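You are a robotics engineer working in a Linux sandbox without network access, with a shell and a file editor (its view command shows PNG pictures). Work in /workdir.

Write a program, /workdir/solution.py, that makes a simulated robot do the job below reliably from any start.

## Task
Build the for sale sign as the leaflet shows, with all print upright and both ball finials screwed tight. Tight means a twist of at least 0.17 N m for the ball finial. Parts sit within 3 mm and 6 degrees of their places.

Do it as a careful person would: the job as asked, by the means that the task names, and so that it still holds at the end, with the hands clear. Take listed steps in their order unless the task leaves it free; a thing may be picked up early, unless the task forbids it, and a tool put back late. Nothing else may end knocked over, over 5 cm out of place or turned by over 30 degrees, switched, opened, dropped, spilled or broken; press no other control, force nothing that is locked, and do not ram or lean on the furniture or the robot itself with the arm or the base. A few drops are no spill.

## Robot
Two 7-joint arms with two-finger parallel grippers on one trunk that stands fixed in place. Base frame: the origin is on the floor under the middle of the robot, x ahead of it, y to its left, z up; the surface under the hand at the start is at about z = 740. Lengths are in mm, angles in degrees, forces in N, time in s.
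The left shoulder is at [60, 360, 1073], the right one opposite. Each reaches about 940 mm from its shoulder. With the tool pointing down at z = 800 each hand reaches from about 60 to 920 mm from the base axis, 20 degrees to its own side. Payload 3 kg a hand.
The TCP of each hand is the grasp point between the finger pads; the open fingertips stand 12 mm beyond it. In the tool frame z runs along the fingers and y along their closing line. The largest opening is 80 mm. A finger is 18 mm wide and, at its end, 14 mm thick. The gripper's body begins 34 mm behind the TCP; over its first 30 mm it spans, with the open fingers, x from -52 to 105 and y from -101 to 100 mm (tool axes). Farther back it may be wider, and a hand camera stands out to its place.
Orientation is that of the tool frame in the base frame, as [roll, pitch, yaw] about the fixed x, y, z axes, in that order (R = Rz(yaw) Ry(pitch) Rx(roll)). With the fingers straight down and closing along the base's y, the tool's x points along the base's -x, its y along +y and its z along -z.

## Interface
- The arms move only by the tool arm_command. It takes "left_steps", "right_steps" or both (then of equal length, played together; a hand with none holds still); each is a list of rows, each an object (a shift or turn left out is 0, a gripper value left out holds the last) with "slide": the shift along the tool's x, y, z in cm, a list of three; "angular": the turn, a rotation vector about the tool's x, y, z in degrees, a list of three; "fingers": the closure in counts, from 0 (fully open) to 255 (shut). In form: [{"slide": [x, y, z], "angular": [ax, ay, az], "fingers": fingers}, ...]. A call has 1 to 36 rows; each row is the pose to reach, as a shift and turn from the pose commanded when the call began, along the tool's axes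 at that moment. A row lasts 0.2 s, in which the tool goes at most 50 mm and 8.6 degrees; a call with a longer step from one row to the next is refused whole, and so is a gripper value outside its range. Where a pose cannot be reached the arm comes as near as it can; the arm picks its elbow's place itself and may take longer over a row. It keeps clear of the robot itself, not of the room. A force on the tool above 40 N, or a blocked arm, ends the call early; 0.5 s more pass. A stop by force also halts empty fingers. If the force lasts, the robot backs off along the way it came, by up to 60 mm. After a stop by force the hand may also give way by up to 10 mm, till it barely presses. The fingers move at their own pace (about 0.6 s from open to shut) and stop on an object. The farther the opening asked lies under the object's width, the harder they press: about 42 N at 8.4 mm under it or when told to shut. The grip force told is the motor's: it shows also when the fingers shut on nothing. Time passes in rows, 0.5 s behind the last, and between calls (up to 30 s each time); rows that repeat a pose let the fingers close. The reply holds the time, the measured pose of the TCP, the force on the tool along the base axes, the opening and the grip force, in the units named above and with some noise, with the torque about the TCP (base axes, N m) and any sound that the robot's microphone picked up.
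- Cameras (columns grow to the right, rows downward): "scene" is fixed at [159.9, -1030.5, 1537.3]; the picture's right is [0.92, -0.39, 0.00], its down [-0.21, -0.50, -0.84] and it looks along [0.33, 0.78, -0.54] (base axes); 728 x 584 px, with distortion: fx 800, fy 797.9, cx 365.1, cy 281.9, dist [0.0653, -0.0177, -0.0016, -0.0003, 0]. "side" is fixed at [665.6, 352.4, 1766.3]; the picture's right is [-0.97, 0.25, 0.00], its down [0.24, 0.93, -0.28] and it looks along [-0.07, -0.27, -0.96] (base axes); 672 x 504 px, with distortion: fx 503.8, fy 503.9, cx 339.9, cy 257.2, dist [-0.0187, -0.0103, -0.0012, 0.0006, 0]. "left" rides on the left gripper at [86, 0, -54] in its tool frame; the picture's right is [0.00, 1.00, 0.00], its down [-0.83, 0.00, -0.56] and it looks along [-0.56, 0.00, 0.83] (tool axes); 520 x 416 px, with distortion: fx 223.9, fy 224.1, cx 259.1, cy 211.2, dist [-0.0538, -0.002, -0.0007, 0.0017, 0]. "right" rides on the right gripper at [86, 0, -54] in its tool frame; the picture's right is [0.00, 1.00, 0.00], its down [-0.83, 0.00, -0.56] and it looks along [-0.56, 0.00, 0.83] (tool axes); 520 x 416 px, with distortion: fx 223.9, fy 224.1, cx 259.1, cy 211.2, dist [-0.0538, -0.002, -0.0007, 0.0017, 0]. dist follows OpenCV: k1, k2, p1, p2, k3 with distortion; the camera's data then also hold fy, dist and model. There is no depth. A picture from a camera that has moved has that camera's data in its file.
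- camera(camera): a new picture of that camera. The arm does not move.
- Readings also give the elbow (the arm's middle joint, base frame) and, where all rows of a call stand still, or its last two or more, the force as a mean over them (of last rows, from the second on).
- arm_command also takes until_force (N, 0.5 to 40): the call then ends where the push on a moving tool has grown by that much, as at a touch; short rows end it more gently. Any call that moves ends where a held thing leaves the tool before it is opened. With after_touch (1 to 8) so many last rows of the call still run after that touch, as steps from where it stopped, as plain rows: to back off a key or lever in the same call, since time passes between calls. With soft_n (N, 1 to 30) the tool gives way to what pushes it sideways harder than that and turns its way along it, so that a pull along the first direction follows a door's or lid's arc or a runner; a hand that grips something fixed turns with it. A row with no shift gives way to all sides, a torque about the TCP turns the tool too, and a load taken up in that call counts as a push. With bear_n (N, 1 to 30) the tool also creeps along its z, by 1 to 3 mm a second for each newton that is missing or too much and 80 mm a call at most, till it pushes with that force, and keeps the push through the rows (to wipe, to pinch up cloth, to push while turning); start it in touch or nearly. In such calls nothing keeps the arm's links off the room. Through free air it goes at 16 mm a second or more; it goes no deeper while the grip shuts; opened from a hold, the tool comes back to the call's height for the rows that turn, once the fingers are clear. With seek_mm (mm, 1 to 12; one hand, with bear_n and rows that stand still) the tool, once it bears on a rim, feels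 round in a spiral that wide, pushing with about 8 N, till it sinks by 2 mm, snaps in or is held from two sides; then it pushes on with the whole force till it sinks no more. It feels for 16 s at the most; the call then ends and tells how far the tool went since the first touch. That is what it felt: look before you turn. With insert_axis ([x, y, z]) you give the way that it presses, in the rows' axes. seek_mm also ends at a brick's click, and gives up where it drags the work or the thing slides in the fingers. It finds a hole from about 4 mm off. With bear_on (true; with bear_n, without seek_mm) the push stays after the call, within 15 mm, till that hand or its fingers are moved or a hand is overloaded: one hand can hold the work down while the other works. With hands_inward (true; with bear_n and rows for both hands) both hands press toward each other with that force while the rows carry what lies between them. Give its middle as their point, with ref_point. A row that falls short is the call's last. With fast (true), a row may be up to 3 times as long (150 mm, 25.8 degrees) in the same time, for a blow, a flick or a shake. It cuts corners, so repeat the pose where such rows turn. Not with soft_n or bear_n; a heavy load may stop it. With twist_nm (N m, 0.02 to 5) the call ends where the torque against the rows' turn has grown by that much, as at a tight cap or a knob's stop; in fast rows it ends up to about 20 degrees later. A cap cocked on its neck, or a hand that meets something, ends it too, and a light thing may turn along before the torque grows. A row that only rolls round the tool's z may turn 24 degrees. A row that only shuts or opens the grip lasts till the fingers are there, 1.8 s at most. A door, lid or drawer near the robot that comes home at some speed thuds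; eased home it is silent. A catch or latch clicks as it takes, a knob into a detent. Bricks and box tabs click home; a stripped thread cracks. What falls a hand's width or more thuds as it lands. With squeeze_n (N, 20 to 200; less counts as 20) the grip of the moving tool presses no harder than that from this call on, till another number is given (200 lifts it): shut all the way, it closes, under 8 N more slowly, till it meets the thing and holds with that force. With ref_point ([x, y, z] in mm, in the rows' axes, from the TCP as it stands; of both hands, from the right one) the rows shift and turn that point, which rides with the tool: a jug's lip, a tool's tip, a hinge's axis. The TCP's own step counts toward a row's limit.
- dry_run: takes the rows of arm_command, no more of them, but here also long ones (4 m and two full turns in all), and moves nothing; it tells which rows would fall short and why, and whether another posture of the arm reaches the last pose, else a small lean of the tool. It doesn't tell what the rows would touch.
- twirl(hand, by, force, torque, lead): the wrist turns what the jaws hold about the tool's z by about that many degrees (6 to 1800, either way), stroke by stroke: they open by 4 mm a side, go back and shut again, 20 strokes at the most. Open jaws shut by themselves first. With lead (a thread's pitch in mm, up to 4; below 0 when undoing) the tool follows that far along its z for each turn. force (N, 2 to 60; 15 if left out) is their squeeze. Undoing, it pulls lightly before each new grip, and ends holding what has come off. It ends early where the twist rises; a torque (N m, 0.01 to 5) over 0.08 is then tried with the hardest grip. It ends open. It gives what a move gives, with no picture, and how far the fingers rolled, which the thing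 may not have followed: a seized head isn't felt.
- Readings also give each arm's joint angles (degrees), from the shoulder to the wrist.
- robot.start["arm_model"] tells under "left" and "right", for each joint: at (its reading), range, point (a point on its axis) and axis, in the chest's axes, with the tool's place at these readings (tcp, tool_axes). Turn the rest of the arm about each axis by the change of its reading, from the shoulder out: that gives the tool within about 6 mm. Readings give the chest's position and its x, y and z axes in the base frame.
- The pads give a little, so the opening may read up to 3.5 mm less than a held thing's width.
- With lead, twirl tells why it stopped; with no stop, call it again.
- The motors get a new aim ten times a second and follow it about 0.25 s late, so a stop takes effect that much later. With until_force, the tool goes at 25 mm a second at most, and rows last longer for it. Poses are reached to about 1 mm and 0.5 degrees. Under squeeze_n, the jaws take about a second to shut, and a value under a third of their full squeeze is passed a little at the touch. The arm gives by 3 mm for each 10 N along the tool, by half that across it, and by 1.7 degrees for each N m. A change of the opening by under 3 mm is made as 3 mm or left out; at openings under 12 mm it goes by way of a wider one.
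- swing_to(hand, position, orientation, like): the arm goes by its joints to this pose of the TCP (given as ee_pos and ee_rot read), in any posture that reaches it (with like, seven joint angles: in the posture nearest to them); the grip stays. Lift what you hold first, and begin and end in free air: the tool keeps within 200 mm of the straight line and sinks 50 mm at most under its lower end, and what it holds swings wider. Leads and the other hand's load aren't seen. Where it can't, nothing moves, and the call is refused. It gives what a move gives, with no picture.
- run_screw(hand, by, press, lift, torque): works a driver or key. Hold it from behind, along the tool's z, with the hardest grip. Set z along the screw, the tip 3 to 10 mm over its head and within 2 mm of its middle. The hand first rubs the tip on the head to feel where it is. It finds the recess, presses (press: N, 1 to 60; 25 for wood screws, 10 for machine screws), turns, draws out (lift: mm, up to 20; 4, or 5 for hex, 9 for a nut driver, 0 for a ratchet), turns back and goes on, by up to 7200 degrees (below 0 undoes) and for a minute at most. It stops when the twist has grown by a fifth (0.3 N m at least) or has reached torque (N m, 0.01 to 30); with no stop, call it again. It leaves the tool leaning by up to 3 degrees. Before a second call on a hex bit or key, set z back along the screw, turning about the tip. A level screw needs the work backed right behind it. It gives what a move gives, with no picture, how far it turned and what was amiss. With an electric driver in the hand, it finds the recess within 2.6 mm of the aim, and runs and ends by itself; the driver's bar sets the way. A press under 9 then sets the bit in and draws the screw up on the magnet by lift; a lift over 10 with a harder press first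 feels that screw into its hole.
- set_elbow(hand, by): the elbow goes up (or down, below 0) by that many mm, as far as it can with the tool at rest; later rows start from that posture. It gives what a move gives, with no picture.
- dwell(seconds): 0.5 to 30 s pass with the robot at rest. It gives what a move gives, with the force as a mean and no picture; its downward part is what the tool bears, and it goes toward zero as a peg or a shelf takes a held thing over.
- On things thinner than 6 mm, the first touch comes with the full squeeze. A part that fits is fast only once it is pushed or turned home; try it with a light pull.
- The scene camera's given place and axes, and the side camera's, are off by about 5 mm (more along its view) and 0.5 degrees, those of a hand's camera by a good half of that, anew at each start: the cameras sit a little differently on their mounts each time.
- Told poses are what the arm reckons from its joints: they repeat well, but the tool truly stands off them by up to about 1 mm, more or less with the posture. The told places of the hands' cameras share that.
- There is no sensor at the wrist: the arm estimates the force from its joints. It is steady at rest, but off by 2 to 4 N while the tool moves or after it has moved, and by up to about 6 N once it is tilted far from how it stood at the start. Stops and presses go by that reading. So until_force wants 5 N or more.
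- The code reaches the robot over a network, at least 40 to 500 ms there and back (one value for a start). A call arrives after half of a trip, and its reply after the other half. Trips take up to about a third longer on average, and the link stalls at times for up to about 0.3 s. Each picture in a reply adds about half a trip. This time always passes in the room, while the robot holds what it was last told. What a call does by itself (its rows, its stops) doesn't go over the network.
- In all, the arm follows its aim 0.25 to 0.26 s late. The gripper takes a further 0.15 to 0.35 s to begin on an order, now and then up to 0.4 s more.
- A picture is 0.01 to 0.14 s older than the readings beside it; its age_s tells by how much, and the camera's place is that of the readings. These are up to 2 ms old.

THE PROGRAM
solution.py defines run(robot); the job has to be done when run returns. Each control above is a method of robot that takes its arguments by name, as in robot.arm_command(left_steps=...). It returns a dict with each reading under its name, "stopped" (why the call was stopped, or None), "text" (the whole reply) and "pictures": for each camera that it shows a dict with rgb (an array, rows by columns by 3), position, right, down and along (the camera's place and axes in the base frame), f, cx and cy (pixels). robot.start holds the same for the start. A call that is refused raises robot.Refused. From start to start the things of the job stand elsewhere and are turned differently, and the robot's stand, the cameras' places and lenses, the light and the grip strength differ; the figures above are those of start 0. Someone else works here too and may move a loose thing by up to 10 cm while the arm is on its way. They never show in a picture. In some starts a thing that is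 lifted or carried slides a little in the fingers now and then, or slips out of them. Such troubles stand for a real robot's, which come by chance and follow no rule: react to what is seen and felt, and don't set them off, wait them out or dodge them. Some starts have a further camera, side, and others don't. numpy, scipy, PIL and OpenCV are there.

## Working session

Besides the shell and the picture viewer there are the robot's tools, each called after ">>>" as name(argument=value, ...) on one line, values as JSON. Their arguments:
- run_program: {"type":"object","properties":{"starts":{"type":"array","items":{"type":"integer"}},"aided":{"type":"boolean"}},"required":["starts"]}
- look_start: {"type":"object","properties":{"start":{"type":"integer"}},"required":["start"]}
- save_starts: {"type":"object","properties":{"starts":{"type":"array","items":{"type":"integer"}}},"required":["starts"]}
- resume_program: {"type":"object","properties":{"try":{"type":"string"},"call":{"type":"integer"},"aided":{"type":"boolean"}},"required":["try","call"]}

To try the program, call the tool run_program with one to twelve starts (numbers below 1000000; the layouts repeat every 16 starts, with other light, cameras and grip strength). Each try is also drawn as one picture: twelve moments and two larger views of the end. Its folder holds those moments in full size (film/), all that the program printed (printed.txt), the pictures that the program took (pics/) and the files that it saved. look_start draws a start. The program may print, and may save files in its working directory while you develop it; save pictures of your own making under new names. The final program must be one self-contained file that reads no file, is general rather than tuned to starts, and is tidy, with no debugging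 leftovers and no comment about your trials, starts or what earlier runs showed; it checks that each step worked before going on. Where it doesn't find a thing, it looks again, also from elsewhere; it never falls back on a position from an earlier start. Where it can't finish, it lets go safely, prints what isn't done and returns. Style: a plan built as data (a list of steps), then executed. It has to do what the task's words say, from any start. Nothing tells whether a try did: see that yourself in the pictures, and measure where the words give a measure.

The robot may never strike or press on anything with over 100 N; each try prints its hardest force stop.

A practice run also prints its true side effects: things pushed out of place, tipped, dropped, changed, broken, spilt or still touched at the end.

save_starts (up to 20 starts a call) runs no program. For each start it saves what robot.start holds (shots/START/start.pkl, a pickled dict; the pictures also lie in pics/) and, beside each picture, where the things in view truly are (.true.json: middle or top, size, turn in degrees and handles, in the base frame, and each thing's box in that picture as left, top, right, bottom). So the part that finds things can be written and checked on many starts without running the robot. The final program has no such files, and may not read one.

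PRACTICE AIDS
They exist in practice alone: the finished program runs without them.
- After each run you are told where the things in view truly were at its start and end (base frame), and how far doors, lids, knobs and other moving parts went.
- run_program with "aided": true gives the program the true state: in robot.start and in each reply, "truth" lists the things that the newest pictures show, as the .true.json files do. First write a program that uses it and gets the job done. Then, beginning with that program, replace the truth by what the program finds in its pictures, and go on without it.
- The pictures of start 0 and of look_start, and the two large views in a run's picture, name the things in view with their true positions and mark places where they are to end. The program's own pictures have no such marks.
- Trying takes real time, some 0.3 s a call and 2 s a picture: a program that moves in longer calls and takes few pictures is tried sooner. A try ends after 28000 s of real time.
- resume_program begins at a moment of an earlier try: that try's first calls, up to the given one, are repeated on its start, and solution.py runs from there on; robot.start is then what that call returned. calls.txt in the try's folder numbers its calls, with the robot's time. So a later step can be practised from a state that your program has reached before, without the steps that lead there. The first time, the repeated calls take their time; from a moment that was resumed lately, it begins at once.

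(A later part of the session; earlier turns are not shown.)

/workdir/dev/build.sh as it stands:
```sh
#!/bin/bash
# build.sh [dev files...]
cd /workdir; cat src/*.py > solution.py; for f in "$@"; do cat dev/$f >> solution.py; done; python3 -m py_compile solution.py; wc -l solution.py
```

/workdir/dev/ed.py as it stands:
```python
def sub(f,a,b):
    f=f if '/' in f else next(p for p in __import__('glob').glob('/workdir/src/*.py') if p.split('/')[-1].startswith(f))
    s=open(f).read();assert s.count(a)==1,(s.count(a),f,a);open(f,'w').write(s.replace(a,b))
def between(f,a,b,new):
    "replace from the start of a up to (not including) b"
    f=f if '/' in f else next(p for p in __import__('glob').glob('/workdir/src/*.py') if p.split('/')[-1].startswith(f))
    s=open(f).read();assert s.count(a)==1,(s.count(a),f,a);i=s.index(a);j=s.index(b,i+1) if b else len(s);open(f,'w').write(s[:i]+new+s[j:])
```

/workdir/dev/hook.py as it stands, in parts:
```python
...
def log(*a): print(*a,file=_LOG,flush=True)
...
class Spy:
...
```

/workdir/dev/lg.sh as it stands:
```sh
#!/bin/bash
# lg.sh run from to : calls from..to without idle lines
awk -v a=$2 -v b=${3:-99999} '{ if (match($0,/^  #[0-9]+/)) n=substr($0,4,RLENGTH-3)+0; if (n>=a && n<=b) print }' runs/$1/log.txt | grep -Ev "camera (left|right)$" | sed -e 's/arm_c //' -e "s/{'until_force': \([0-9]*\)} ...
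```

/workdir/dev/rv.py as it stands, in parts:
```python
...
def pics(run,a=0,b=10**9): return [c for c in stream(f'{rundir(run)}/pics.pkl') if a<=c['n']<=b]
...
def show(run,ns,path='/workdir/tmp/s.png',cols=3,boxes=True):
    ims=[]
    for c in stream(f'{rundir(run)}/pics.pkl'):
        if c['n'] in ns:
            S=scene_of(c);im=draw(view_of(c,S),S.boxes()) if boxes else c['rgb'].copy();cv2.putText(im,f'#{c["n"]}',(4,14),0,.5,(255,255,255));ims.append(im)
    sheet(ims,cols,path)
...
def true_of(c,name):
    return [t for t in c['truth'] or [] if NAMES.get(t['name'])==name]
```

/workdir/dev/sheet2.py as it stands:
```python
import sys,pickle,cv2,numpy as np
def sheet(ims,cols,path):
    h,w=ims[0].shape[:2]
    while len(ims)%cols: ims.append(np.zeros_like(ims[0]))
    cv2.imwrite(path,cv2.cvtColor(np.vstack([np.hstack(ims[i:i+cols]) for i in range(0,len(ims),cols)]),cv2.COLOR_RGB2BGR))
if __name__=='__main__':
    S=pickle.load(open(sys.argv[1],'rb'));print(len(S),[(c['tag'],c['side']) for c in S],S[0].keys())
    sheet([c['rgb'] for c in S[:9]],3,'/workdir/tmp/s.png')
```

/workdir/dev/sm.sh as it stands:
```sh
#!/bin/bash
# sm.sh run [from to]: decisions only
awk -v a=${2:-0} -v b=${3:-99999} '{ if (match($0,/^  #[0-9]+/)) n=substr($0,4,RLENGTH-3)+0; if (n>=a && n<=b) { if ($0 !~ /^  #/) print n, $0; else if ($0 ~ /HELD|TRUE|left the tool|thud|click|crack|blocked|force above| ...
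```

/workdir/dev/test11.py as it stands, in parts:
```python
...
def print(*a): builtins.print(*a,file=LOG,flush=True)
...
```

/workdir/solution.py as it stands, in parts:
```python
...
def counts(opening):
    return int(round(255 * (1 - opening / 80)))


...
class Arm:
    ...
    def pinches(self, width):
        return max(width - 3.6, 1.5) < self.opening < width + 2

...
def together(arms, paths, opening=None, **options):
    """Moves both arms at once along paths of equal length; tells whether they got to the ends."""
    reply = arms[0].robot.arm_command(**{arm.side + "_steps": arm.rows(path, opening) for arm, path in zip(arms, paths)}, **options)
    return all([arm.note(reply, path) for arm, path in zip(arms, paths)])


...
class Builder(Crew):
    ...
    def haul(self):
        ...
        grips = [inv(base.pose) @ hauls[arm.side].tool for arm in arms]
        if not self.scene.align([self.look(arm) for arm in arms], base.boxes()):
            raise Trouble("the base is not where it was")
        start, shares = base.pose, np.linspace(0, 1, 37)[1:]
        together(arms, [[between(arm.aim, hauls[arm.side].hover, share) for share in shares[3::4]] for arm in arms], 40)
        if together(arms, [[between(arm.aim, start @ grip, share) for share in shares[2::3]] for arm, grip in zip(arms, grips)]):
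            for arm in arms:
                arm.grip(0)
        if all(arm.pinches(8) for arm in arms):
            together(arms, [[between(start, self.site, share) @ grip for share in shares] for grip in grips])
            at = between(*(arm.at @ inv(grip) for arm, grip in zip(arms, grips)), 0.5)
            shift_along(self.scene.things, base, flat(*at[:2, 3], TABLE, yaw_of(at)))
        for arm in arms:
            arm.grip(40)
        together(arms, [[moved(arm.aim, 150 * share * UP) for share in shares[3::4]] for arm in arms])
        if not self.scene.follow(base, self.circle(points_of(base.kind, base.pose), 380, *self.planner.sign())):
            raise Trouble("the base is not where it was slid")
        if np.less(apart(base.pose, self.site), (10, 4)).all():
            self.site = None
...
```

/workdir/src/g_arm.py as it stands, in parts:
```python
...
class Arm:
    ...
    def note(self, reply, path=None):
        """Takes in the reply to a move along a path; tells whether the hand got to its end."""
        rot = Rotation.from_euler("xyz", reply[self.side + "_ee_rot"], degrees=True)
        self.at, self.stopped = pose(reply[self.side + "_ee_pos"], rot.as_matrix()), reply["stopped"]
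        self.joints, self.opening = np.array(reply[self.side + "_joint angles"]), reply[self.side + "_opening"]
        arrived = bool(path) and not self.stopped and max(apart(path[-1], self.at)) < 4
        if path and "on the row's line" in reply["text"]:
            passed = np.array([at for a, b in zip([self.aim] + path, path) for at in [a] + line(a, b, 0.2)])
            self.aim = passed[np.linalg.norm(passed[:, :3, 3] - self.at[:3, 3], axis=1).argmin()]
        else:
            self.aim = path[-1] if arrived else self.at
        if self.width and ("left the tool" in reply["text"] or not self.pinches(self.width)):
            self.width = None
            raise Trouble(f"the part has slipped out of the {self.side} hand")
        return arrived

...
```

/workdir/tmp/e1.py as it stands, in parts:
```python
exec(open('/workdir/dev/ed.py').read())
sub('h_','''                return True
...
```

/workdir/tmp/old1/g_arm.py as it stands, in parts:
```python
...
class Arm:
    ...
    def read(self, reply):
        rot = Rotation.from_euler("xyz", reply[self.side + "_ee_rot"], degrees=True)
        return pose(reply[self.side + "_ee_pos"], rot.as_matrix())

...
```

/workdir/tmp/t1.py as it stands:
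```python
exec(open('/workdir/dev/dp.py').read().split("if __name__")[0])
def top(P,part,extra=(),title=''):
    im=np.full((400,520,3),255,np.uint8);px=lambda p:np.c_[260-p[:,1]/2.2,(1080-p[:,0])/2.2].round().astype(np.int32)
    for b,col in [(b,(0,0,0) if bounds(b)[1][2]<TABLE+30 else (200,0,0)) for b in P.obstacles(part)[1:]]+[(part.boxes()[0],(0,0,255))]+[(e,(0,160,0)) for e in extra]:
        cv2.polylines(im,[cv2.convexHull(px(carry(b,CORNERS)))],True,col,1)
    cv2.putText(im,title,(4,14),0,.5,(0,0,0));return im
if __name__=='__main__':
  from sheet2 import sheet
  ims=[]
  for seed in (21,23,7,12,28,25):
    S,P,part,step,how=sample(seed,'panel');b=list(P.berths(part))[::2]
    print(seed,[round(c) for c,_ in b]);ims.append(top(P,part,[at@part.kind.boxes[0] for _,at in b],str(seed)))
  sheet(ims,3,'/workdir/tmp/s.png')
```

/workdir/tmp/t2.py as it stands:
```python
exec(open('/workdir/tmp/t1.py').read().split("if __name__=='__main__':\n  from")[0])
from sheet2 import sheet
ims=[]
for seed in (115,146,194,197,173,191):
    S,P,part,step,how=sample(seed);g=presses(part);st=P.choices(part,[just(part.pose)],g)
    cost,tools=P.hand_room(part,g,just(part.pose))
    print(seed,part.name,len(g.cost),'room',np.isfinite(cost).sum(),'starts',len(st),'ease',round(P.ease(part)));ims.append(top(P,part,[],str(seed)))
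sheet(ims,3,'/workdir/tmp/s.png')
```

View /workdir/tmp/s.png

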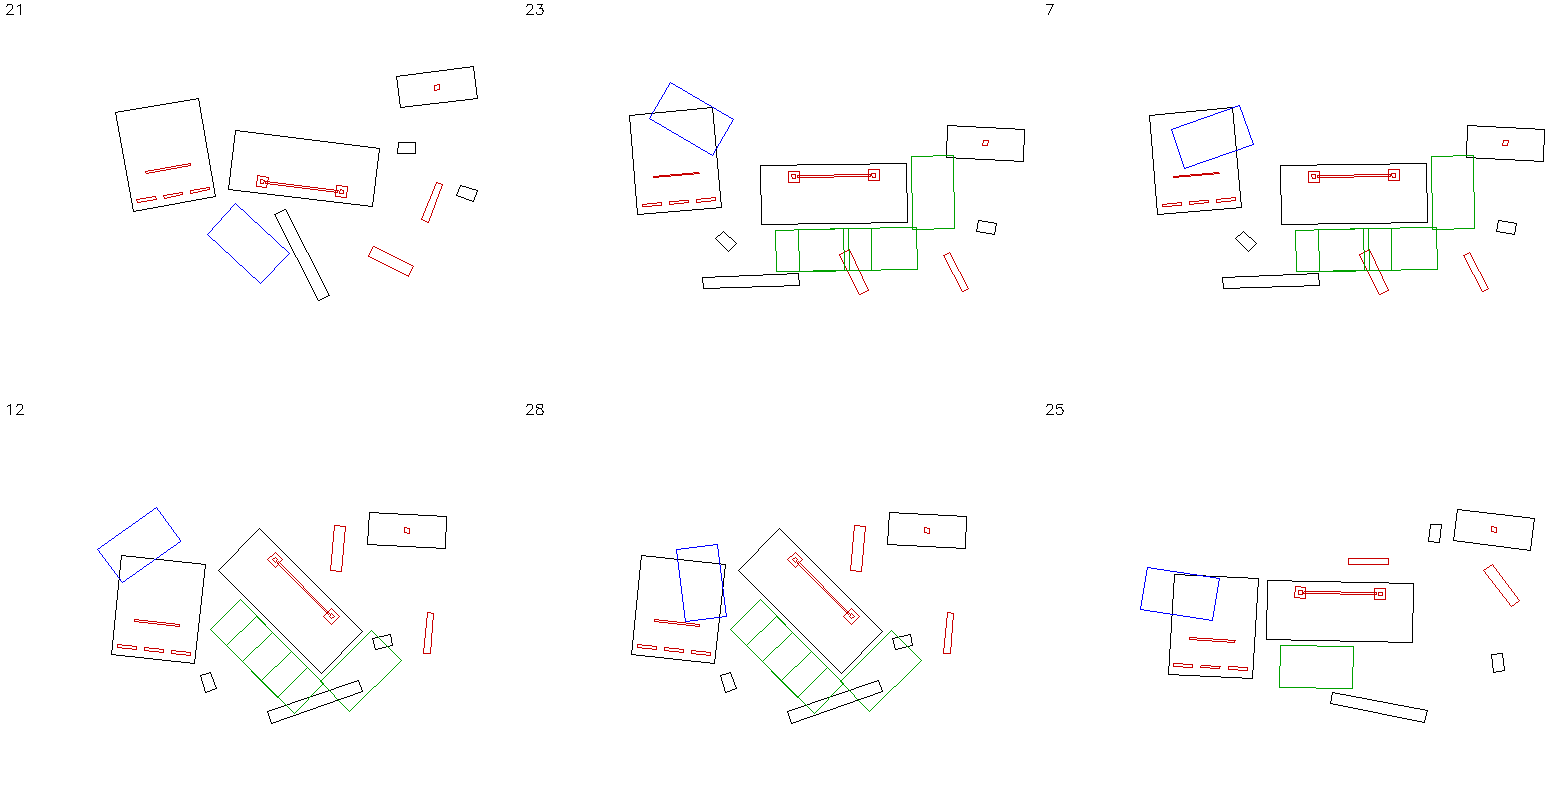

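```bash
cd /workdir && sed -i 's/round(P.ease(part))/np.round(P.ease(part))/' tmp/t2.py && python3 tmp/t2.py
```

```text
115 orange tile 1296 room 14 starts 0 ease inf
146 pack 1296 room 144 starts 16 ease inf
194 pen 1296 room 548 starts 27 ease inf
197 pen 1296 room 340 starts 2 ease inf
173 holder 1296 room 786 starts 2 ease inf
191 post 1296 room 450 starts 54 ease inf
```

```bash
cd /workdir && grep -n -B7 -A3 -E "above|over 40|40 N" runs/026_start90/log.txt | grep -v camera | cut -c1-200 | head -30; grep -h "squeeze_n': 30" -A1 runs/026_start*/log.txt | grep -o " o [0-9.]* g[0-9]*" | sort | uniq -c | sort -k4 | tr '\n' ';'
```

```text
114-  #100 228s arm_c r n9 [753.0, -205.7, 959.3] F [0.4, -0.1, 0.0] o 39.4  {'f': 40} 
115-  #101 232s arm_c l n12 [752.7, -29.5, 899.9] F [0.6, -1.1, 2.4] o 40.2   
116-  #101 232s arm_c r n12 [752.1, -205.2, 899.8] F [-0.1, -0.2, -0.8] o 39.4   
117-  #102 233s arm_c l n1 [752.6, -29.5, 899.9] F [0.7, -0.8, 2.6] o 7.4 g22 {'f': 0} 
118-  #103 234s arm_c r n1 [752.6, -205.5, 900.0] F [-0.7, -0.5, -0.5] o 7.4 g22 {'f': 0} 
119-  #104 242s arm_c l n36 [609.4, -26.1, 915.1] F [5.8, 6.0, 25.1] o 23.0 g22  
120-  #104 242s arm_c r n36 [610.2, -208.4, 912.7] F [12.5, -3.7, 17.3] o 22.6 g22  
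121:  #105 243s arm_c l n1 [608.6, -26.4, 911.5] F [9.6, -1.4, 2.8] o 38.2  {'f': 40} stopped in row 1 (left hand): the force on the tool passed its limit at 40 N (the readings are from after the stop
122-  #106 245s arm_c r n1 [613.9, -208.8, 912.7] F [-1.5, 0.6, -0.3] o 39.8  {'f': 40} 
123-  #107 248s arm_c l n9 [607.8, -26.8, 1059.5] F [1.3, -1.4, 0.0] o 36.7   
124-  #107 248s arm_c r n9 [610.1, -208.4, 1061.9] F [0.3, 1.0, -1.3] o 39.8   
      2  o 23.0 g22;      6  o 23.4 g22;      1  o 23.2 g25;      6  o 23.5 g25;      1  o 23.5 g26;      3  o 23.2 g26;      1  o 23.5 g27;      2  o 23.2 g27;      1  o 23.2 g28;      1  o 23.5 g28;      1  o 23.0 g29;      1  o 23.1 g29;      2  o 23.2 g29;      1  o 23.3 g30;      1  o 23.5 g30;      5  o 23.1 g30;      8  o 23.2 g30;      1  o 23.1 g31;      1  o 23.5 g31;      2  o 22.9 g31;      4  o 23.2 g31;      1  o 23.2 g32;
```

```bash
cd /workdir && W=220 dev/lg.sh 026_start90 85 135 | grep -Ev "anchor" | cut -c1-200; grep -h -A12 HAUL runs/0[12]*/log.txt | grep n36 | cut -c1-100
```

```text
 #86 193s r n6 [438, 202, 1100.3] F [-1, 1, -0.3] o 79.6 
 #87 196s swing r n0 [496, 221, 1100.0] F [-0, 0, -0.1] o 79.6 
 #88 199s r n8 [503, 228, 906.3] F [-1, -0, 0.3] o 79.6 
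 #90 200s r n6 [496, 220, 1099.7] F [-0, 1, -1.4] o 79.6 
 #91 206s swing r n0 [417, 251, 1100.0] F [-1, 0, -0.1] o 79.6 
 #92 208s r n8 [418, 251, 905.8] F [-0, 0, 0.4] o 79.6 
 identify rail 0.98 [(np.float64(0.94), np.float64(0.86)), (np.float64(0.94), np.float64(0.84)), (np.float64(0.94), np.float64(0.84)), (np.float64(0.94), np.float64(0.84))]
 print [53, 0, 0, 53, 53]
HAUL
 #94 214s r n6 [417, 251, 1100.0] F [-1, 0, -1.4] o 79.6 
 #95 218s swing r n0 [330, -599, 1100.2] F [0, 0, 0.5] o 79.6 
 #96 222s swing l n0 [742, -23, 1099.6] F [0, 0, 1.6] o 80.0 
 #97 225s swing r n0 [752, -205, 1100.3] F [-0, 0, -0.4] o 79.6 
 #100 228s l n9 [752, -29, 959.9] F [1, -0, 1.0] o 40.2 {'f': 40} 
 #100 228s r n9 [753, -205, 959.3] F [0, -0, 0.0] o 39.4 {'f': 40} 
 #101 232s l n12 [752, -29, 899.9] F [0, -1, 2.4] o 40.2 
 #101 232s r n12 [752, -205, 899.8] F [-0, -0, -0.8] o 39.4 
 #102 233s l n1 [752, -29, 899.9] F [0, -0, 2.6] o 7.4 g22 {'f': 0} 
 #103 234s r n1 [752, -205, 900.0] F [-0, -0, -0.5] o 7.4 g22 {'f': 0} 
 #104 242s l n36 [609, -26, 915.1] F [5, 6, 25.1] o 23.0 g22 
 #104 242s r n36 [610, -208, 912.7] F [12, -3, 17.3] o 22.6 g22 
 #105 243s l n1 [608, -26, 911.5] F [9, -1, 2.8] o 38.2 {'f': 40} @1: the force on the tool passed its limit at 40 N (the readings are from after the stop); the commanded pose is now the measured one
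 #106 245s r n1 [613, -208, 912.7] F [-1, 0, -0.3] o 39.8 {'f': 40} 
 #107 248s l n9 [607, -26, 1059.5] F [1, -1, 0.0] o 36.7 
 #107 248s r n9 [610, -208, 1061.9] F [0, 1, -1.3] o 39.8 
 #108 249s l n3 [608, -26, 1109.5] F [0, -0, 0.6] o 36.7 
 #109 252s swing l n0 [330, 599, 1099.7] F [1, -1, 1.9] o 36.7 
 #110 253s r n3 [610, -208, 1111.9] F [0, 0, -0.6] o 39.8 
 #111 254s r n1 [610, -208, 1112.4] F [0, 0, -0.4] o 79.6 {'f': 80} 
 #112 261s swing r n0 [697, -85, 1099.3] F [-1, -0, 0.4] o 79.6 
 #113 263s r n3 [696, -86, 1025.9] F [-1, -0, 0.0] o 79.6 
 #114 camera right TRUE base [94.1 0.6 0. ] dtilt 0 dyaw -1
 #115 264s r n3 [697, -85, 1100.0] F [-0, -0, 0.0] o 79.6 
 #116 270s swing r n0 [454, -117, 1099.7] F [-0, 0, 0.2] o 79.6 
 #117 271s r n3 [453, -117, 1025.2] F [-0, 1, 0.3] o 79.6 
 #119 272s r n3 [453, -117, 1100.2] F [-0, 2, -1.3] o 79.6 
 #120 275s swing r n0 [545, -237, 1100.0] F [-0, 0, -0.9] o 79.6 
 #121 277s r n3 [545, -237, 1024.8] F [-0, 0, 0.4] o 79.6 
 follow base [0.07, 0.52, 0.24, 0.16, 0.14, 0, 0.11, 0.09, 0.09] 0.97 [93.5 -0.2] -1
HAUL
 #123 285s r n3 [545, -237, 1100.7] F [-0, 0, -0.9] o 79.6 
 #124 288s swing r n0 [329, -600, 1099.7] F [-0, 0, -0.4] o 79.6 
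 #125 291s swing l n0 [713, -30, 1099.9] F [0, -0, 0.8] o 36.7 
 #126 295s swing r n0 [709, -207, 1099.9] F [-0, 0, -0.4] o 79.6 
 #127 camera left TRUE base [0.6 0.9 0. ] dtilt 0 dyaw 0
 #129 298s l n9 [713, -30, 960.1] F [1, -1, 2.4] o 39.8 {'f': 40} 
 #129 298s r n9 [709, -207, 960.3] F [-1, -0, 0.4] o 39.8 {'f': 40} 
 #130 301s l n12 [713, -30, 900.2] F [1, -1, 0.3] o 39.8 
 #130 301s r n12 [710, -206, 900.3] F [-1, 0, -1.0] o 39.8 
 #131 303s l n1 [713, -30, 900.1] F [-0, -1, 0.5] o 7.4 g22 {'f': 0} 
 #132 304s r n1 [710, -206, 900.2] F [-2, 0, -1.8] o 7.4 g22 {'f': 0} 
 #133 312s l n36 [602, -28, 898.0] F [0, 0, -13.7] o 7.8 g22 
 #133 312s r n36 [603, -205, 900.0] F [0, -1, -11.5] o 7.4 g22 
 #134 313s l n1 [603, -29, 899.8] F [1, 1, 0.6] o 39.8 {'f': 40} 
 #135 314s r n1 [603, -205, 900.2] F [-0, 1, -0.6] o 39.8 {'f': 40} 
```

```bash
cd /workdir && cat > tmp/e2.py <<'EOF'
exec(open('/workdir/dev/ed.py').read())
sub('h_','''        if all(arm.pinches(8) for arm in arms):
            together(arms, [[between(start, self.site, share) @ grip for share in shares] for grip in grips])
''','''        for stage in shares.reshape(-1, 4):
            if not all(arm.pinches(8) for arm in arms):
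                break
            together(arms, [[between(start, self.site, share) @ grip for share in stage] for grip in grips])
''')
EOF
python3 tmp/e2.py
cat > dev/inject.py <<'EOF'

# ================= dev: practise the recovery by letting parts fall
_getattr=Spy.__getattr__
def _dropper(s,name):
    call=_getattr(s,name)
    if name not in('arm_command','swing_to'): return call
    def dropping(**kw):
        b=s.__dict__.get('builder');d=s.__dict__.setdefault('drops',{});rng=s.__dict__.setdefault('rng',np.random.default_rng(int(s.start['pictures']['scene']['rgb'].sum())))
        side=kw.get('hand') or next(k[:-6] for k in kw if k.endswith('_steps'))
        if b and b.held and b.hold.side==side and b.arms[side].width and 'fingers' not in kw.get(side+'_steps',[{}])[0]:
            k=id(b.held)
            if k not in d: d[k]=int(rng.integers(1,6)) if rng.random()<DROP.get(b.held.name,0.4) else -1
            d[k]-=1
            if d[k]==0:
                if name=='arm_command': kw[side+'_steps']=kw[side+'_steps'][:int(rng.integers(1,len(kw[side+'_steps'])+1))]
                call(**kw);log('INJECT',b.held.name);cmd=_getattr(s,'arm_command')
                cmd(**{side+'_steps':[{'fingers':counts(min(b.hold.width+5,80))}]*3});r=cmd(**{side+'_steps':[{'fingers':255}]})
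                return {**r,'stopped':'x','text':r['text'].replace("on the row's line",'')}
        return call(**kw)
    return dropping
Spy.__getattr__=_dropper
DROP={'panel':0}
EOF
dev/build.sh hook.py inject.py; cp solution.py tmp/sol_047.py
```

```text
2754 solution.py
```

>>> run_program(starts=[101,102,103,104,105,107], aided=true)

```text
start 101: the program ran to its end; ended at 1509 s after 597 calls; force stops 0; side effects: none; picture: runs/047_start101/film.png
truly, at the start (base frame, mm): sign base middle [800.0, -96.0, 827.0], turned 68.0 degrees; phone strip middle [770.0, 214.0, 762.0], turned -80.0 degrees; for sale panel middle [829.0, 225.0, 792.0], turned -80.0 degrees; open house plate middle [711.0, 203.0, 765.0], turned -80.0 degrees; green feature tile middle [663.0, 133.0, 769.0], turned -80.0 degrees; teal feature tile middle [642.0, 251.0, 769.0], turned -80.0 degrees; orange feature tile middle [652.0, 192.0, 769.0], turned -80.0 degrees; grooved post middle [881.0, -328.0, 816.0], turned -83.0 degrees; grooved post middle [896.0, -448.0, 816.0], turned -83.0 degrees; top rail middle [520.0, -91.0, 747.0], turned 27.0 degrees; card holder middle [506.0, -288.0, 757.0], turned -117.0 degrees; business card pack middle [636.0, -378.0, 765.0], turned 159.0 degrees; desk pen middle [889.0, -388.0, 806.0], turned -83.0 degrees; ball finial middle [756.0, -322.0, 752.0], turned -91.0 degrees; ball finial middle [656.0, -454.0, 752.0], turned -109.0 degrees; slotted panel holder middle [741.0, 208.0, 750.0], turned -80.0 degrees
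truly, at the end (base frame, mm): sign base middle [711.0, -96.0, 827.0], turned 82.0 degrees; phone strip middle [672.0, -90.0, 780.0], turned -98.0 degrees; for sale panel middle [671.0, -91.0, 842.0], turned -98.0 degrees; open house plate middle [711.0, 203.0, 765.0], turned -80.0 degrees; green feature tile middle [663.0, 133.0, 769.0], turned -80.0 degrees; teal feature tile middle [642.0, 251.0, 769.0], turned -80.0 degrees; orange feature tile middle [652.0, 192.0, 769.0], turned -80.0 degrees; grooved post middle [684.0, -3.0, 822.0], turned -97.0 degrees; grooved post middle [659.0, -178.0, 822.0], turned 82.0 degrees; top rail middle [672.0, -90.0, 896.0], turned 82.0 degrees; card holder middle [506.0, -288.0, 757.0], turned -117.0 degrees; business card pack middle [636.0, -378.0, 765.0], turned 159.0 degrees; desk pen middle [889.0, -388.0, 806.0], turned -83.0 degrees; ball finial middle [683.0, -3.0, 922.0], turned 94.0 degrees; ball finial middle [659.0, -177.0, 930.0], turned -53.0 degrees; fan blade middle [630.0, -638.0, 766.0], turned 90.0 degrees
Stopped: not found: finial. Not done: fit finial, screw finial, fit plate, fit orange tile, fit teal tile, fit green tile, fit holder, fit pack, fit pen.

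start 102: the program ran to its end; ended at 1948 s after 761 calls; force stops 0; side effects: none; picture: runs/047_start102/film.png
truly, at the start (base frame, mm): sign base middle [748.0, 37.0, 827.0], turned 65.0 degrees; phone strip middle [652.0, 358.0, 762.0], turned -89.0 degrees; for sale panel middle [712.0, 360.0, 792.0], turned -89.0 degrees; open house plate middle [592.0, 357.0, 765.0], turned -89.0 degrees; green feature tile middle [533.0, 296.0, 769.0], turned -89.0 degrees; teal feature tile middle [531.0, 416.0, 769.0], turned -89.0 degrees; orange feature tile middle [532.0, 356.0, 769.0], turned -89.0 degrees; grooved post middle [852.0, -179.0, 816.0], turned -91.0 degrees; grooved post middle [850.0, -298.0, 816.0], turned -91.0 degrees; top rail middle [499.0, 139.0, 747.0], turned -125.0 degrees; card holder middle [529.0, -175.0, 757.0], turned -8.0 degrees; business card pack middle [707.0, -311.0, 765.0], turned 105.0 degrees; desk pen middle [851.0, -238.0, 806.0], turned -91.0 degrees; ball finial middle [490.0, -109.0, 752.0], turned 50.0 degrees; ball finial middle [779.0, -338.0, 752.0], turned -112.0 degrees; slotted panel holder middle [622.0, 358.0, 750.0], turned -89.0 degrees
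truly, at the end (base frame, mm): sign base middle [691.0, 35.0, 827.0], turned 65.0 degrees; phone strip middle [654.0, 52.0, 780.0], turned -115.0 degrees; for sale panel middle [655.0, 53.0, 842.0], turned -115.0 degrees; open house plate middle [592.0, 357.0, 765.0], turned -89.0 degrees; green feature tile middle [533.0, 296.0, 769.0], turned -89.0 degrees; teal feature tile middle [531.0, 416.0, 769.0], turned -89.0 degrees; orange feature tile middle [532.0, 356.0, 769.0], turned -89.0 degrees; grooved post middle [618.0, -28.0, 822.0], turned -114.0 degrees; grooved post middle [692.0, 132.0, 822.0], turned -115.0 degrees; top rail middle [655.0, 52.0, 896.0], turned -115.0 degrees; card holder middle [529.0, -175.0, 757.0], turned -8.0 degrees; business card pack middle [707.0, -311.0, 765.0], turned 105.0 degrees; desk pen middle [851.0, -238.0, 806.0], turned -91.0 degrees; ball finial middle [490.0, -109.0, 752.0], turned 50.0 degrees; ball finial middle [779.0, -338.0, 752.0], turned -112.0 degrees; fan blade middle [580.0, -488.0, 766.0], turned 90.0 degrees
Stopped: no arm has a way to bring the panel. Not done: fit panel, fit finial, screw finial, fit finial, screw finial, fit plate, fit orange tile, fit teal tile, fit green tile, fit holder, fit pack, fit pen.

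start 103: the program ran to its end; ended at 2780 s after 1017 calls; force stops 0; side effects: none; picture: runs/047_start103/film.png
truly, at the start (base frame, mm): sign base middle [654.0, -118.0, 827.0], turned -89.0 degrees; phone strip middle [756.0, 234.0, 762.0], turned -85.0 degrees; for sale panel middle [815.0, 239.0, 792.0], turned -85.0 degrees; open house plate middle [696.0, 229.0, 765.0], turned -85.0 degrees; green feature tile middle [641.0, 164.0, 769.0], turned -85.0 degrees; teal feature tile middle [631.0, 283.0, 769.0], turned -85.0 degrees; orange feature tile middle [636.0, 224.0, 769.0], turned -85.0 degrees; grooved post middle [769.0, -391.0, 816.0], turned -93.0 degrees; grooved post middle [762.0, -510.0, 816.0], turned -93.0 degrees; top rail middle [462.0, 65.0, 747.0], turned -88.0 degrees; card holder middle [482.0, -162.0, 757.0], turned 26.0 degrees; business card pack middle [483.0, -386.0, 765.0], turned 27.0 degrees; desk pen middle [766.0, -451.0, 806.0], turned -93.0 degrees; ball finial middle [580.0, -453.0, 752.0], turned -99.0 degrees; ball finial middle [944.0, -315.0, 752.0], turned 48.0 degrees; slotted panel holder middle [726.0, 231.0, 750.0], turned -85.0 degrees
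truly, at the end (base frame, mm): sign base middle [654.0, -118.0, 827.0], turned -89.0 degrees; phone strip middle [694.0, -117.0, 780.0], turned -89.0 degrees; for sale panel middle [694.0, -118.0, 842.0], turned -89.0 degrees; open house plate middle [694.0, -117.0, 913.0], turned -89.0 degrees; green feature tile middle [612.0, 9.0, 775.0], turned -89.0 degrees; teal feature tile middle [613.0, -41.0, 775.0], turned -89.0 degrees; orange feature tile middle [613.0, -91.0, 775.0], turned -89.0 degrees; grooved post middle [695.0, -206.0, 822.0], turned -90.0 degrees; grooved post middle [692.0, -30.0, 822.0], turned -91.0 degrees; top rail middle [694.0, -118.0, 896.0], turned -89.0 degrees; card holder middle [615.0, -177.0, 773.0], turned -89.0 degrees; business card pack middle [615.0, -177.0, 786.0], turned -89.0 degrees; desk pen middle [616.0, -257.0, 804.0], turned 42.0 degrees; ball finial middle [692.0, -30.0, 922.0], turned -65.0 degrees; ball finial middle [695.0, -206.0, 922.0], turned 111.0 degrees; fan blade middle [580.0, -638.0, 766.0], turned 90.0 degrees

start 104: the program ran to its end; ended at 2191 s after 944 calls; force stops 0; side effects: none; picture: runs/047_start104/film.png
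truly, at the start (base frame, mm): sign base middle [716.0, 53.0, 827.0], turned -106.0 degrees; phone strip middle [720.0, 388.0, 762.0], turned -87.0 degrees; for sale panel middle [780.0, 391.0, 792.0], turned -87.0 degrees; open house plate middle [661.0, 385.0, 765.0], turned -87.0 degrees; green feature tile middle [603.0, 323.0, 769.0], turned -87.0 degrees; teal feature tile middle [598.0, 443.0, 769.0], turned -87.0 degrees; orange feature tile middle [601.0, 383.0, 769.0], turned -87.0 degrees; grooved post middle [813.0, -201.0, 816.0], turned -88.0 degrees; grooved post middle [817.0, -321.0, 816.0], turned -88.0 degrees; top rail middle [558.0, 0.0, 747.0], turned -85.0 degrees; card holder middle [603.0, -271.0, 757.0], turned 145.0 degrees; business card pack middle [913.0, -308.0, 765.0], turned 66.0 degrees; desk pen middle [815.0, -261.0, 806.0], turned -88.0 degrees; ball finial middle [615.0, -170.0, 752.0], turned 64.0 degrees; ball finial middle [692.0, -306.0, 752.0], turned 15.0 degrees; slotted panel holder middle [691.0, 387.0, 750.0], turned -87.0 degrees
truly, at the end (base frame, mm): sign base middle [716.0, 53.0, 827.0], turned -106.0 degrees; phone strip middle [755.0, 42.0, 780.0], turned -106.0 degrees; for sale panel middle [755.0, 42.0, 842.0], turned -106.0 degrees; open house plate middle [661.0, 385.0, 765.0], turned -87.0 degrees; green feature tile middle [603.0, 323.0, 769.0], turned -88.0 degrees; teal feature tile middle [598.0, 443.0, 769.0], turned -88.0 degrees; orange feature tile middle [601.0, 383.0, 769.0], turned -88.0 degrees; grooved post middle [778.0, 126.0, 823.0], turned -106.0 degrees; grooved post middle [731.0, -43.0, 823.0], turned 74.0 degrees; top rail middle [755.0, 42.0, 896.0], turned -106.0 degrees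; card holder middle [603.0, -271.0, 757.0], turned 145.0 degrees; business card pack middle [913.0, -308.0, 765.0], turned 66.0 degrees; desk pen middle [815.0, -261.0, 806.0], turned -88.0 degrees; ball finial middle [615.0, -170.0, 752.0], turned 64.0 degrees; ball finial middle [692.0, -306.0, 752.0], turned 15.0 degrees; fan blade middle [580.0, -488.0, 766.0], turned 90.0 degrees
Stopped: no arm has a way to bring the panel. Not done: fit panel, fit finial, screw finial, fit finial, screw finial, fit plate, fit orange tile, fit teal tile, fit green tile, fit holder, fit pack, fit pen.

start 105: the program ran to its end; ended at 2942 s after 1024 calls; force stops 0; side effects: none; picture: runs/047_start105/film.png
truly, at the start (base frame, mm): sign base middle [616.0, -87.0, 827.0], turned -91.0 degrees; phone strip middle [613.0, 190.0, 762.0], turned -93.0 degrees; for sale panel middle [673.0, 187.0, 792.0], turned -93.0 degrees; open house plate middle [553.0, 194.0, 765.0], turned -93.0 degrees; green feature tile middle [490.0, 138.0, 769.0], turned -93.0 degrees; teal feature tile middle [497.0, 258.0, 769.0], turned -93.0 degrees; orange feature tile middle [494.0, 198.0, 769.0], turned -93.0 degrees; grooved post middle [804.0, -367.0, 816.0], turned -97.0 degrees; grooved post middle [789.0, -486.0, 816.0], turned -97.0 degrees; top rail middle [405.0, -172.0, 747.0], turned 79.0 degrees; card holder middle [673.0, -443.0, 757.0], turned -143.0 degrees; business card pack middle [726.0, -150.0, 765.0], turned 90.0 degrees; desk pen middle [796.0, -426.0, 806.0], turned -97.0 degrees; ball finial middle [503.0, -435.0, 752.0], turned 7.0 degrees; ball finial middle [788.0, -296.0, 752.0], turned 176.0 degrees; slotted panel holder middle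 [583.0, 192.0, 750.0], turned -93.0 degrees
truly, at the end (base frame, mm): sign base middle [617.0, -87.0, 827.0], turned -91.0 degrees; phone strip middle [657.0, -88.0, 780.0], turned -91.0 degrees; for sale panel middle [657.0, -88.0, 842.0], turned -91.0 degrees; open house plate middle [656.0, -87.0, 913.0], turned -91.0 degrees; green feature tile middle [579.0, 42.0, 775.0], turned -91.0 degrees; teal feature tile middle [579.0, -8.0, 775.0], turned -91.0 degrees; orange feature tile middle [577.0, -58.0, 775.0], turned 89.0 degrees; grooved post middle [659.0, 0.0, 822.0], turned 89.0 degrees; grooved post middle [655.0, -176.0, 822.0], turned 89.0 degrees; top rail middle [656.0, -88.0, 896.0], turned 89.0 degrees; card holder middle [575.0, -144.0, 773.0], turned -91.0 degrees; business card pack middle [575.0, -144.0, 786.0], turned 89.0 degrees; desk pen middle [574.0, -224.0, 804.0], turned 88.0 degrees; ball finial middle [655.0, -176.0, 922.0], turned -28.0 degrees; ball finial middle [659.0, 0.0, 922.0], turned -59.0 degrees; fan blade middle [530.0, -638.0, 766.0], turned 90.0 degrees

start 107: the program ran to its end; ended at 2068 s after 751 calls; force stops 0; side effects: sg post0 was dropped, not set down; sg finial0 was dropped, not set down; sg finial1 was dropped, not set down; picture: runs/047_start107/film.png
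truly, at the start (base frame, mm): sign base middle [597.0, -120.0, 827.0], turned -87.0 degrees; phone strip middle [561.0, 186.0, 762.0], turned -101.0 degrees; for sale panel middle [620.0, 175.0, 792.0], turned -101.0 degrees; open house plate middle [502.0, 198.0, 765.0], turned -101.0 degrees; green feature tile middle [432.0, 150.0, 769.0], turned -101.0 degrees; teal feature tile middle [455.0, 268.0, 769.0], turned -101.0 degrees; orange feature tile middle [444.0, 209.0, 769.0], turned -101.0 degrees; grooved post middle [753.0, -319.0, 816.0], turned -81.0 degrees; grooved post middle [771.0, -437.0, 816.0], turned -81.0 degrees; top rail middle [408.0, -373.0, 747.0], turned 3.0 degrees; card holder middle [582.0, -471.0, 757.0], turned -72.0 degrees; business card pack middle [726.0, -162.0, 765.0], turned -122.0 degrees; desk pen middle [762.0, -378.0, 806.0], turned -81.0 degrees; ball finial middle [441.0, -166.0, 752.0], turned 52.0 degrees; ball finial middle [460.0, -285.0, 752.0], turned -134.0 degrees; slotted panel holder middle [532.0, 192.0, 750.0], turned -101.0 degrees
truly, at the end (base frame, mm): sign base middle [597.0, -120.0, 827.0], turned -87.0 degrees; phone strip middle [636.0, -117.0, 780.0], turned -87.0 degrees; for sale panel middle [636.0, -118.0, 842.0], turned -86.0 degrees; open house plate middle [639.0, -118.0, 913.0], turned -87.0 degrees; green feature tile middle [432.0, 150.0, 769.0], turned -101.0 degrees; teal feature tile middle [455.0, 268.0, 769.0], turned -101.0 degrees; orange feature tile middle [444.0, 209.0, 769.0], turned -101.0 degrees; grooved post middle [642.0, -206.0, 822.0], turned -87.0 degrees; grooved post middle [632.0, -30.0, 822.0], turned 93.0 degrees; top rail middle [638.0, -118.0, 896.0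], turned 93.0 degrees; card holder middle [582.0, -471.0, 757.0], turned -72.0 degrees; business card pack middle [400.0, 1.0, 765.0], turned 45.0 degrees; desk pen middle [762.0, -378.0, 806.0], turned -81.0 degrees; ball finial middle [642.0, -206.0, 922.0], turned -42.0 degrees; ball finial middle [632.0, -30.0, 922.0], turned 139.0 degrees; fan blade middle [530.0, -638.0, 766.0], turned 90.0 degrees
Stopped: not found: plate. Not done: fit plate, fit orange tile, fit teal tile, fit green tile, fit holder, fit pack, fit pen.
```

```bash
cd /workdir; for s in 101 102 103 104 105 107; do echo == $s; dev/sm.sh 047_start$s | grep -E "INJECT|TROUBLE|HITCH|DRAG|FETCH|TIP|HAUL" | sed -e 's/TROUBLE the/T/' -e 's/part has slipped out of the/slip/' -e 's/ hand$//' | uniq -f1 -c | awk '{c=$1;$1="";printf "%s%s;", $0, (c>1?" x"c:"")}' | cut -c1-1300; echo; done
```

```text
== 101
 54 HAUL; 105 INJECT post; 107 T slip right; 327 INJECT rail; 329 T slip left; 486 INJECT finial; 488 T slip right;

== 102
 54 HAUL; 108 INJECT post; 110 T slip right; 334 INJECT rail; 336 T slip right; 399 TROUBLE no arm has a way to bring the panel x9;

== 103
 91 FETCH finial; 404 INJECT finial; 406 T slip right; 542 T slip left; 740 INJECT holder; 742 T slip right; 882 HITCH the hand cannot take the pen to its seat; 923 T pen does not sit in its seat;

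== 104
 159 INJECT strip; 161 T slip right; 267 T slip left; 358 INJECT rail; 360 T slip left; 436 TROUBLE no arm has a way to bring the panel x8;

== 105
 104 INJECT post; 106 T slip right; 197 INJECT strip; 199 T slip left; 593 INJECT orange tile; 595 T slip left; 737 INJECT teal tile; 739 T slip left; 893 INJECT holder; 895 T slip right;

== 107
 107 INJECT post; 109 T slip right; 161 INJECT post; 163 T slip right; 387 INJECT finial; 389 T slip right; 512 INJECT finial; 514 T slip left; 638 INJECT plate; 640 T slip right;
```

```bash
cd /workdir && X="anchor|lookout" W=250 dev/sm.sh 047_start102 325 440 | cut -c1-230; echo; X="anchor|lookout" W=250 dev/sm.sh 047_start107 636 751 | cut -c1-230
```

```text
327 sighted [0. 0.6] 0.0 s 0.95 0.96 bar 0.69
333 MOVE ('seat', 0, 0, None)
334 INJECT rail
336 TROUBLE the part has slipped out of the right hand
364 follow base [0.52, 0.53, 0.17, 0.1, 0.11, 0.04, 0.06] 0.89 [0.5 1.3] 0
364 follow rack [0.81, 0.81, 0.51, 0.22, 0.17, 0.17, 0.15, 0.14, 0.13] 0.92 [0.2 0.1] 0
364 follow stand [0.67, 0.67, 0.67, 0.29, 0.29, 0.23, 0.23, 0.21, 0.21] 0.91 [-0. -0.3] 0
 #367 camera left TRUE post [0.6 0.4 -0.5] dtilt -0 dyaw 1
375 traces rail [(([652.8, 51.3, 899.9]), 0.51), (([664. , -4.1, 1105.4]), 0.02), (([617.2, -18.8, 850. ]), -0.04)]
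387 seated rail [0.1 0.1 0.5] 0.5 s 0.88 0.86 near 0.79 0.79
387 traces panel [(([652.2, 42.4, 850.8]), 0.29), (([650.8, 42. , 851.9]), 0.29), (([660.2, 56.9, 852.4]), 0.2)]
399 seated panel [0. -0. 0.] 0.0 s 0.0 0.0 near 0.0 0.0
399 identify panel 0.54 [((0.77), (0.74)), ((0.78), (0.69)), ((0.22), (0.14)), ((0.22), (0.15))]
399 print [40, -2, -2, 40, 40]
399 AWKWARD []
399 TROUBLE no arm has a way to bring the panel
428 follow base [0.66, 0.65, 0.24, 0.09, 0.06, 0.15, 0.05] 0.89 [0.1 -0. ] 0
428 follow rack [0.83, 0.83, 0.52, 0.22, 0.17, 0.17, 0.16, 0.15, 0.13] 0.93 [-0.1 0. ] 0
428 follow stand [0.68, 0.68, 0.68, 0.28, 0.28, 0.23, 0.23, 0.21, 0.21] 0.9 [0.3 0.1] 0
428 traces panel [(([650.4, 40.1, 851.5]), 0.29), (([652.1, 40.6, 852.4]), 0.25), (([660. , 61.5, 851. ]), 0.21)]
439 seated panel [-0. 0. 0.] 0.0 s 0.0 0.0 near 0.0 0.0
439 identify panel 0.54 [((0.75), (0.7)), ((0.71), (0.64)), ((0.24), (0.15)), ((0.23), (0.16))]
439 print [35, 2, 2, 35, 35]
439 AWKWARD []
439 TROUBLE no arm has a way to bring the panel

638 INJECT plate
640 TROUBLE the part has slipped out of the right hand
669 follow base [0.56, 0.58, 0.1, 0.11, 0.08, 0.1, 0.05, 0.06, 0.04] 0.86 [0.7 0.9] 0
669 follow rack [0.79, 0.79, 0.54, 0.22, 0.18, 0.15, 0.18, 0.14, 0.17] 0.96 [0.1 0.2] 0
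669 follow stand [0.63, 0.63, 0.63, 0.3, 0.3, 0.11, 0.11, 0.09, 0.09] 0.86 [0.3 0.1] 0
669 traces plate [(([638.7, -122.9, 902.4]), -0.12)]
679 identify plate -0.08 [((0.53), (0.35)), ((0.08), (0.04)), (0.0, (0.0)), (0.0, (0.0))]
702 follow base [0.59, 0.6, 0.1, 0.11, 0.12, 0.1, 0.07, 0.05, 0.06] 0.86 [-0.2 -0.2] 0
702 follow rack [0.78, 0.78, 0.54, 0.26, 0.18, 0.15, 0.17, 0.14, 0.16] 0.96 [-0.3 -0.2] 0
702 follow stand [0.64, 0.64, 0.64, 0.31, 0.31, 0.31, 0.31, 0.23, 0.23] 0.85 [-0.1 0.1] 0
702 traces plate [(([639.5, -134.3, 903.3]), -0.22)]
712 identify plate -0.1 [((0.48), (0.3)), ((0.09), (0.05)), ((0.0), (0.0)), (0.0, (0.0))]
739 follow base [0.6, 0.6, 0.12, 0.09, 0.11, 0.1, 0.06, 0.04, 0.06] 0.85 [-0.1 0.1] 0
739 follow rack [0.77, 0.77, 0.52, 0.2, 0.18, 0.14, 0.16, 0.13, 0.15] 0.88 [-0. 0.1] 0
739 follow stand [0.64, 0.64, 0.64, 0.31, 0.31, 0.31, 0.31, 0.23, 0.23] 0.85 [0. 0.2] 0
739 traces plate [(([638.7, -102.4, 903.7]), -0.22)]
749 identify plate -0.06 [((0.55), (0.25)), ((0.09), (0.04)), (0.0, (0.0)), (0.0, (0.0))]
```

```bash
cd /workdir && dev/lg.sh 047_start102 387 399 | grep anchor; sed -n '/^class Clues/,$p' src/f_finding.py | cut -c1-170; python3 - <<'EOF'
exec(open('/workdir/dev/rv.py').read())
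A=pics('047_start107',640,680);print([c['n'] for c in A]);print([true_of(c,'plate') for c in A][-1])
show('047_start107',[c['n'] for c in A][-3:])
EOF
```

```text
 anchor left [-0.2 -1.4 -1.3] s 0.25 0.69 0.32
 anchor left [ 0. -0.4 -0.6] s 0.44 0.82 0.48
 anchor left [ 0.3 -0.5 -1.6] s 0.54 0.9 0.6
 anchor left [-0.8 -0. -0.4] s 0.69 0.85 0.68
 anchor left [ 0.1 -0.8 -0.2] s 0.62 0.87 0.66
 anchor left [-0.5 -1.6 -0.1] s 0.63 0.85 0.64
class Clues:
    """What one view says for and against a lost part's being at some points. Its colour's `backdrop` says nothing."""

    def __init__(self, view, kind, known, backdrop):
        def enlarged(values):
            return cv2.resize(np.float32(values), view.free.shape[::-1], interpolation=cv2.INTER_NEAREST)
        self.view, rays = view, view.rays(3)
        owners = [thing for thing in known for _ in thing.kind.boxes]
        depths = crossings(view.eye(), rays, np.concatenate([TABLE_TOP[None]] + [thing.boxes() for thing in known]))
        depth, nearest = depths.min(-1).clip(0, 9999), depths.argmin(-1)
        cells = np.float32(((view.eye() + rays * depth[..., None])[..., :2] - WIDE_AREA[0]) / CELL)
        explained = enlarged((nearest == 0) * cv2.remap(backdrop, cells[..., 1], cells[..., 0], cv2.INTER_NEAREST, borderValue=1))
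        for index, thing in enumerate(owners, 1):
            plain = thing.name in ("base", "rack", "stand")
            cover = cv2.dilate(enlarged(nearest == index), np.ones((5, 5)))
            explained = np.maximum(explained, cover * (view.colour(thing.kind.colour) if plain else 1))
        gap = 15 if kind.colour in PRINTED else 5
        tint = cv2.morphologyEx(cv2.blur(view.colour(kind.colour), (2, 2)), cv2.MORPH_CLOSE, np.ones((gap, gap)))
        self.gain = np.float32((tint * (1 - explained) - (1 - tint)) * view.free)
        self.depth = enlarged(depth) * view.free

    def at(self, points):
        """How much speaks for each point, from -1 to 1, and whether it is in sight."""
        pixels, far = self.view.project(points), np.linalg.norm(points - self.view.eye(), axis=-1)
        shown = far < self.view.sample(self.depth, pixels, cv2.INTER_NEAREST) + 4
        return shown * self.view.sample(self.gain, pixels), shown

    def weight(self, points):
        return np.minimum(350 / np.linalg.norm(points - self.view.eye(), axis=-1), 1.6) ** 2


def likely_spots(clues, kind, supports, count=4):
    """The points at which most speaks for a lost part, on the table or on some supporting boxes."""
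    total, weight = 0.0, 0.3
    for clue in clues:
        (gain, shown), counts = clue.at(HUNTING_GROUND), clue.weight(HUNTING_GROUND)
        total, weight = total + counts * gain.clip(-0.4), weight + counts * shown
    spread = np.clip(np.sort(kind.size)[1] / 14, 1, 3)
    heat = ndimage.gaussian_filter((total / weight).clip(0) ** 2, (spread, spread, 0))
    warm = heat > 0.003
    heat[warm] *= distances(HUNTING_GROUND[warm], supports).min(-1) < kind.size.max() / 2
    for _ in range(count):
        spot = HUNTING_GROUND.reshape(-1, 3)[heat.argmax()]
        if heat.max() > 0.003:
            yield spot
        heat[np.linalg.norm((HUNTING_GROUND - spot)[..., :2], axis=-1) < 25 + kind.size.max() / 2] = 0


@functools.lru_cache(None)
def skin(kind):
    """Points all over a kind's box, from its middle, and the patches that they stand for as vectors along the normal."""
    points, patches = [], []
    for k, sense in itertools.product(range(3), (-1, 1)):
        cuts = np.clip(kind.size // 7, 1, 10).astype(int)
        lines = [[sense / 2] if i == k else (np.arange(cuts[i]) + 0.5) / cuts[i] - 0.5 for i in range(3)]
        face = np.array(list(itertools.product(*lines))) * kind.size
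        points.append(face * (0.8, 0.8, 1) if kind.round else face)
        patches.append(np.tile(sense * np.eye(3)[k] * np.prod(kind.size) / kind.size[k] / len(face), (len(face), 1)))
    return np.vstack(points), np.vstack(patches)


def swarm(clues, kind, spot, guesses=()):
    """The pose near a spot at which a part covers most of its colour, found by trial and refinement; and how well."""
    chance, (points, patches) = np.random.default_rng(0), skin(kind)
    clues = sorted(clues, key=lambda clue: -clue.weight(spot) * clue.at(spot + 10 * CORNERS)[1].sum())[:7]

    def merits(rots, places):
        merit, most = 0.0, 1e-3
        for clue in clues:
            sights = unit(clue.view.eye() - places)
            area = np.maximum(np.einsum("nij,ni->nj", rots, sights) @ patches.T, 0)
            if kind.shiny:
                mirrored = 2 * area * (rots[:, 2] @ patches.T) / (patches ** 2).sum(1) - sights[:, 2:]
                area *= np.where(mirrored > 0, 1, 0.1)
            n, k = np.nonzero(area)
            gain = clue.at(np.einsum("nij,nj->ni", rots[n], points[k]) + places[n])[0]
            merit += clue.weight(spot) * np.bincount(n, area[n, k] * gain, len(rots))
            most += clue.weight(spot) * area.sum(1)
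        return merit, merit / most
    rests = turn("z", chance.uniform(0, 360, 1600)) @ BOX_TURNS[chance.integers(24, size=1600)]
    rots = np.concatenate([rests, Rotation.random(1200, random_state=0).as_matrix()])
    places = spot + chance.normal(0, 4 + kind.size.max() / 10, (len(rots), 3)) * (1, 1, 0.4)
    for guess in guesses:
        rots, places = np.r_[rots, [guess[:3, :3]] * 5], np.r_[places, [(guess @ kind.centre)[:3, 3]] * 5]
    for stride in 0.78 ** np.arange(14):
        places = spot + (places - spot).clip(-15 - kind.size.max() / 2, 15 + kind.size.max() / 2)
        places[:, 2] = np.maximum(places[:, 2], TABLE + abs(rots[:, 2]) @ kind.size / 2 - 1)
        merit, share = merits(rots, places)
        best = np.argsort(-merit)[:int(10 + 70 * stride)]
        found = pose(places[best[0]], rots[best[0]]) @ inv(kind.centre), share[best[0]]
        parents = np.resize(best, 600)
        noise = stride * chance.uniform(0.2, 1, (600, 1)) * chance.normal(size=(600, 6)) * (np.arange(600) >= len(best))[:, None]
        places = places[parents] + 14 * noise[:, :3]
        rots = rots[parents] @ spun(noise[:, 3:] * np.minimum(1500 / (kind.size.sum() - kind.size), 40))
    return found


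def print_agreement(kind, at, views, blinds):
    """How well the bands of ink on a part show where they should, if it has this pose."""
    total = 0.0
    for face, sense, view in itertools.product({ink.face for ink in kind.ink}, (1, -1), views):
        k = "xyz".index(face)
        across, along = {"x": (1, 2), "y": (0, 2), "z": (0, 1)}[face]
        low, high = bounds(kind.boxes[0])
        lines = [[high[i] if sense > 0 else low[i]] if i == k else np.arange(low[i] + 1.5, high[i] - 1.4) for i in range(3)]
        own = np.stack(np.meshgrid(*lines), -1).reshape(-1, 3)
        points = carry(at, own)
        sight = view.eye() - points.mean(0)
        facing = sense * unit(sight) @ at[:3, k]
        shown = view.sees(view.project(points)) & ~hidden(view.eye(), points + 2 * sense * at[:3, k], blinds)
        if facing > 0.3 and shown.mean() > 0.3 and (face, sense) != ("z", -1):
            shade = sum(ink.shade * (abs(own[:, across]) < ink.length / 2) * (own[:, along] > ink.low) * (own[:, along] < ink.high)
                        for ink in kind.ink if ink.face == face)
            shade = 0.6 * (shade[shown] - shade[shown].mean())
            seen = view.sample(view.light, view.project(points[shown]))
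            total += facing * (250 / np.linalg.norm(sight)) ** 2 * shade @ (seen - shade / 2) / len(own)
    return total


[645, 647, 649, 651, 653, 655, 659, 661, 663, 665, 667, 669, 673, 676, 679]
[{'name': 'open house plate', 'centre': [639.0, -118.0, 913.0], 'size': [100.0, 4.0, 38.0], 'yaw': -87.0, 'tilt': 5, 'foot_top_z': [894.0, 932.0]}]
```

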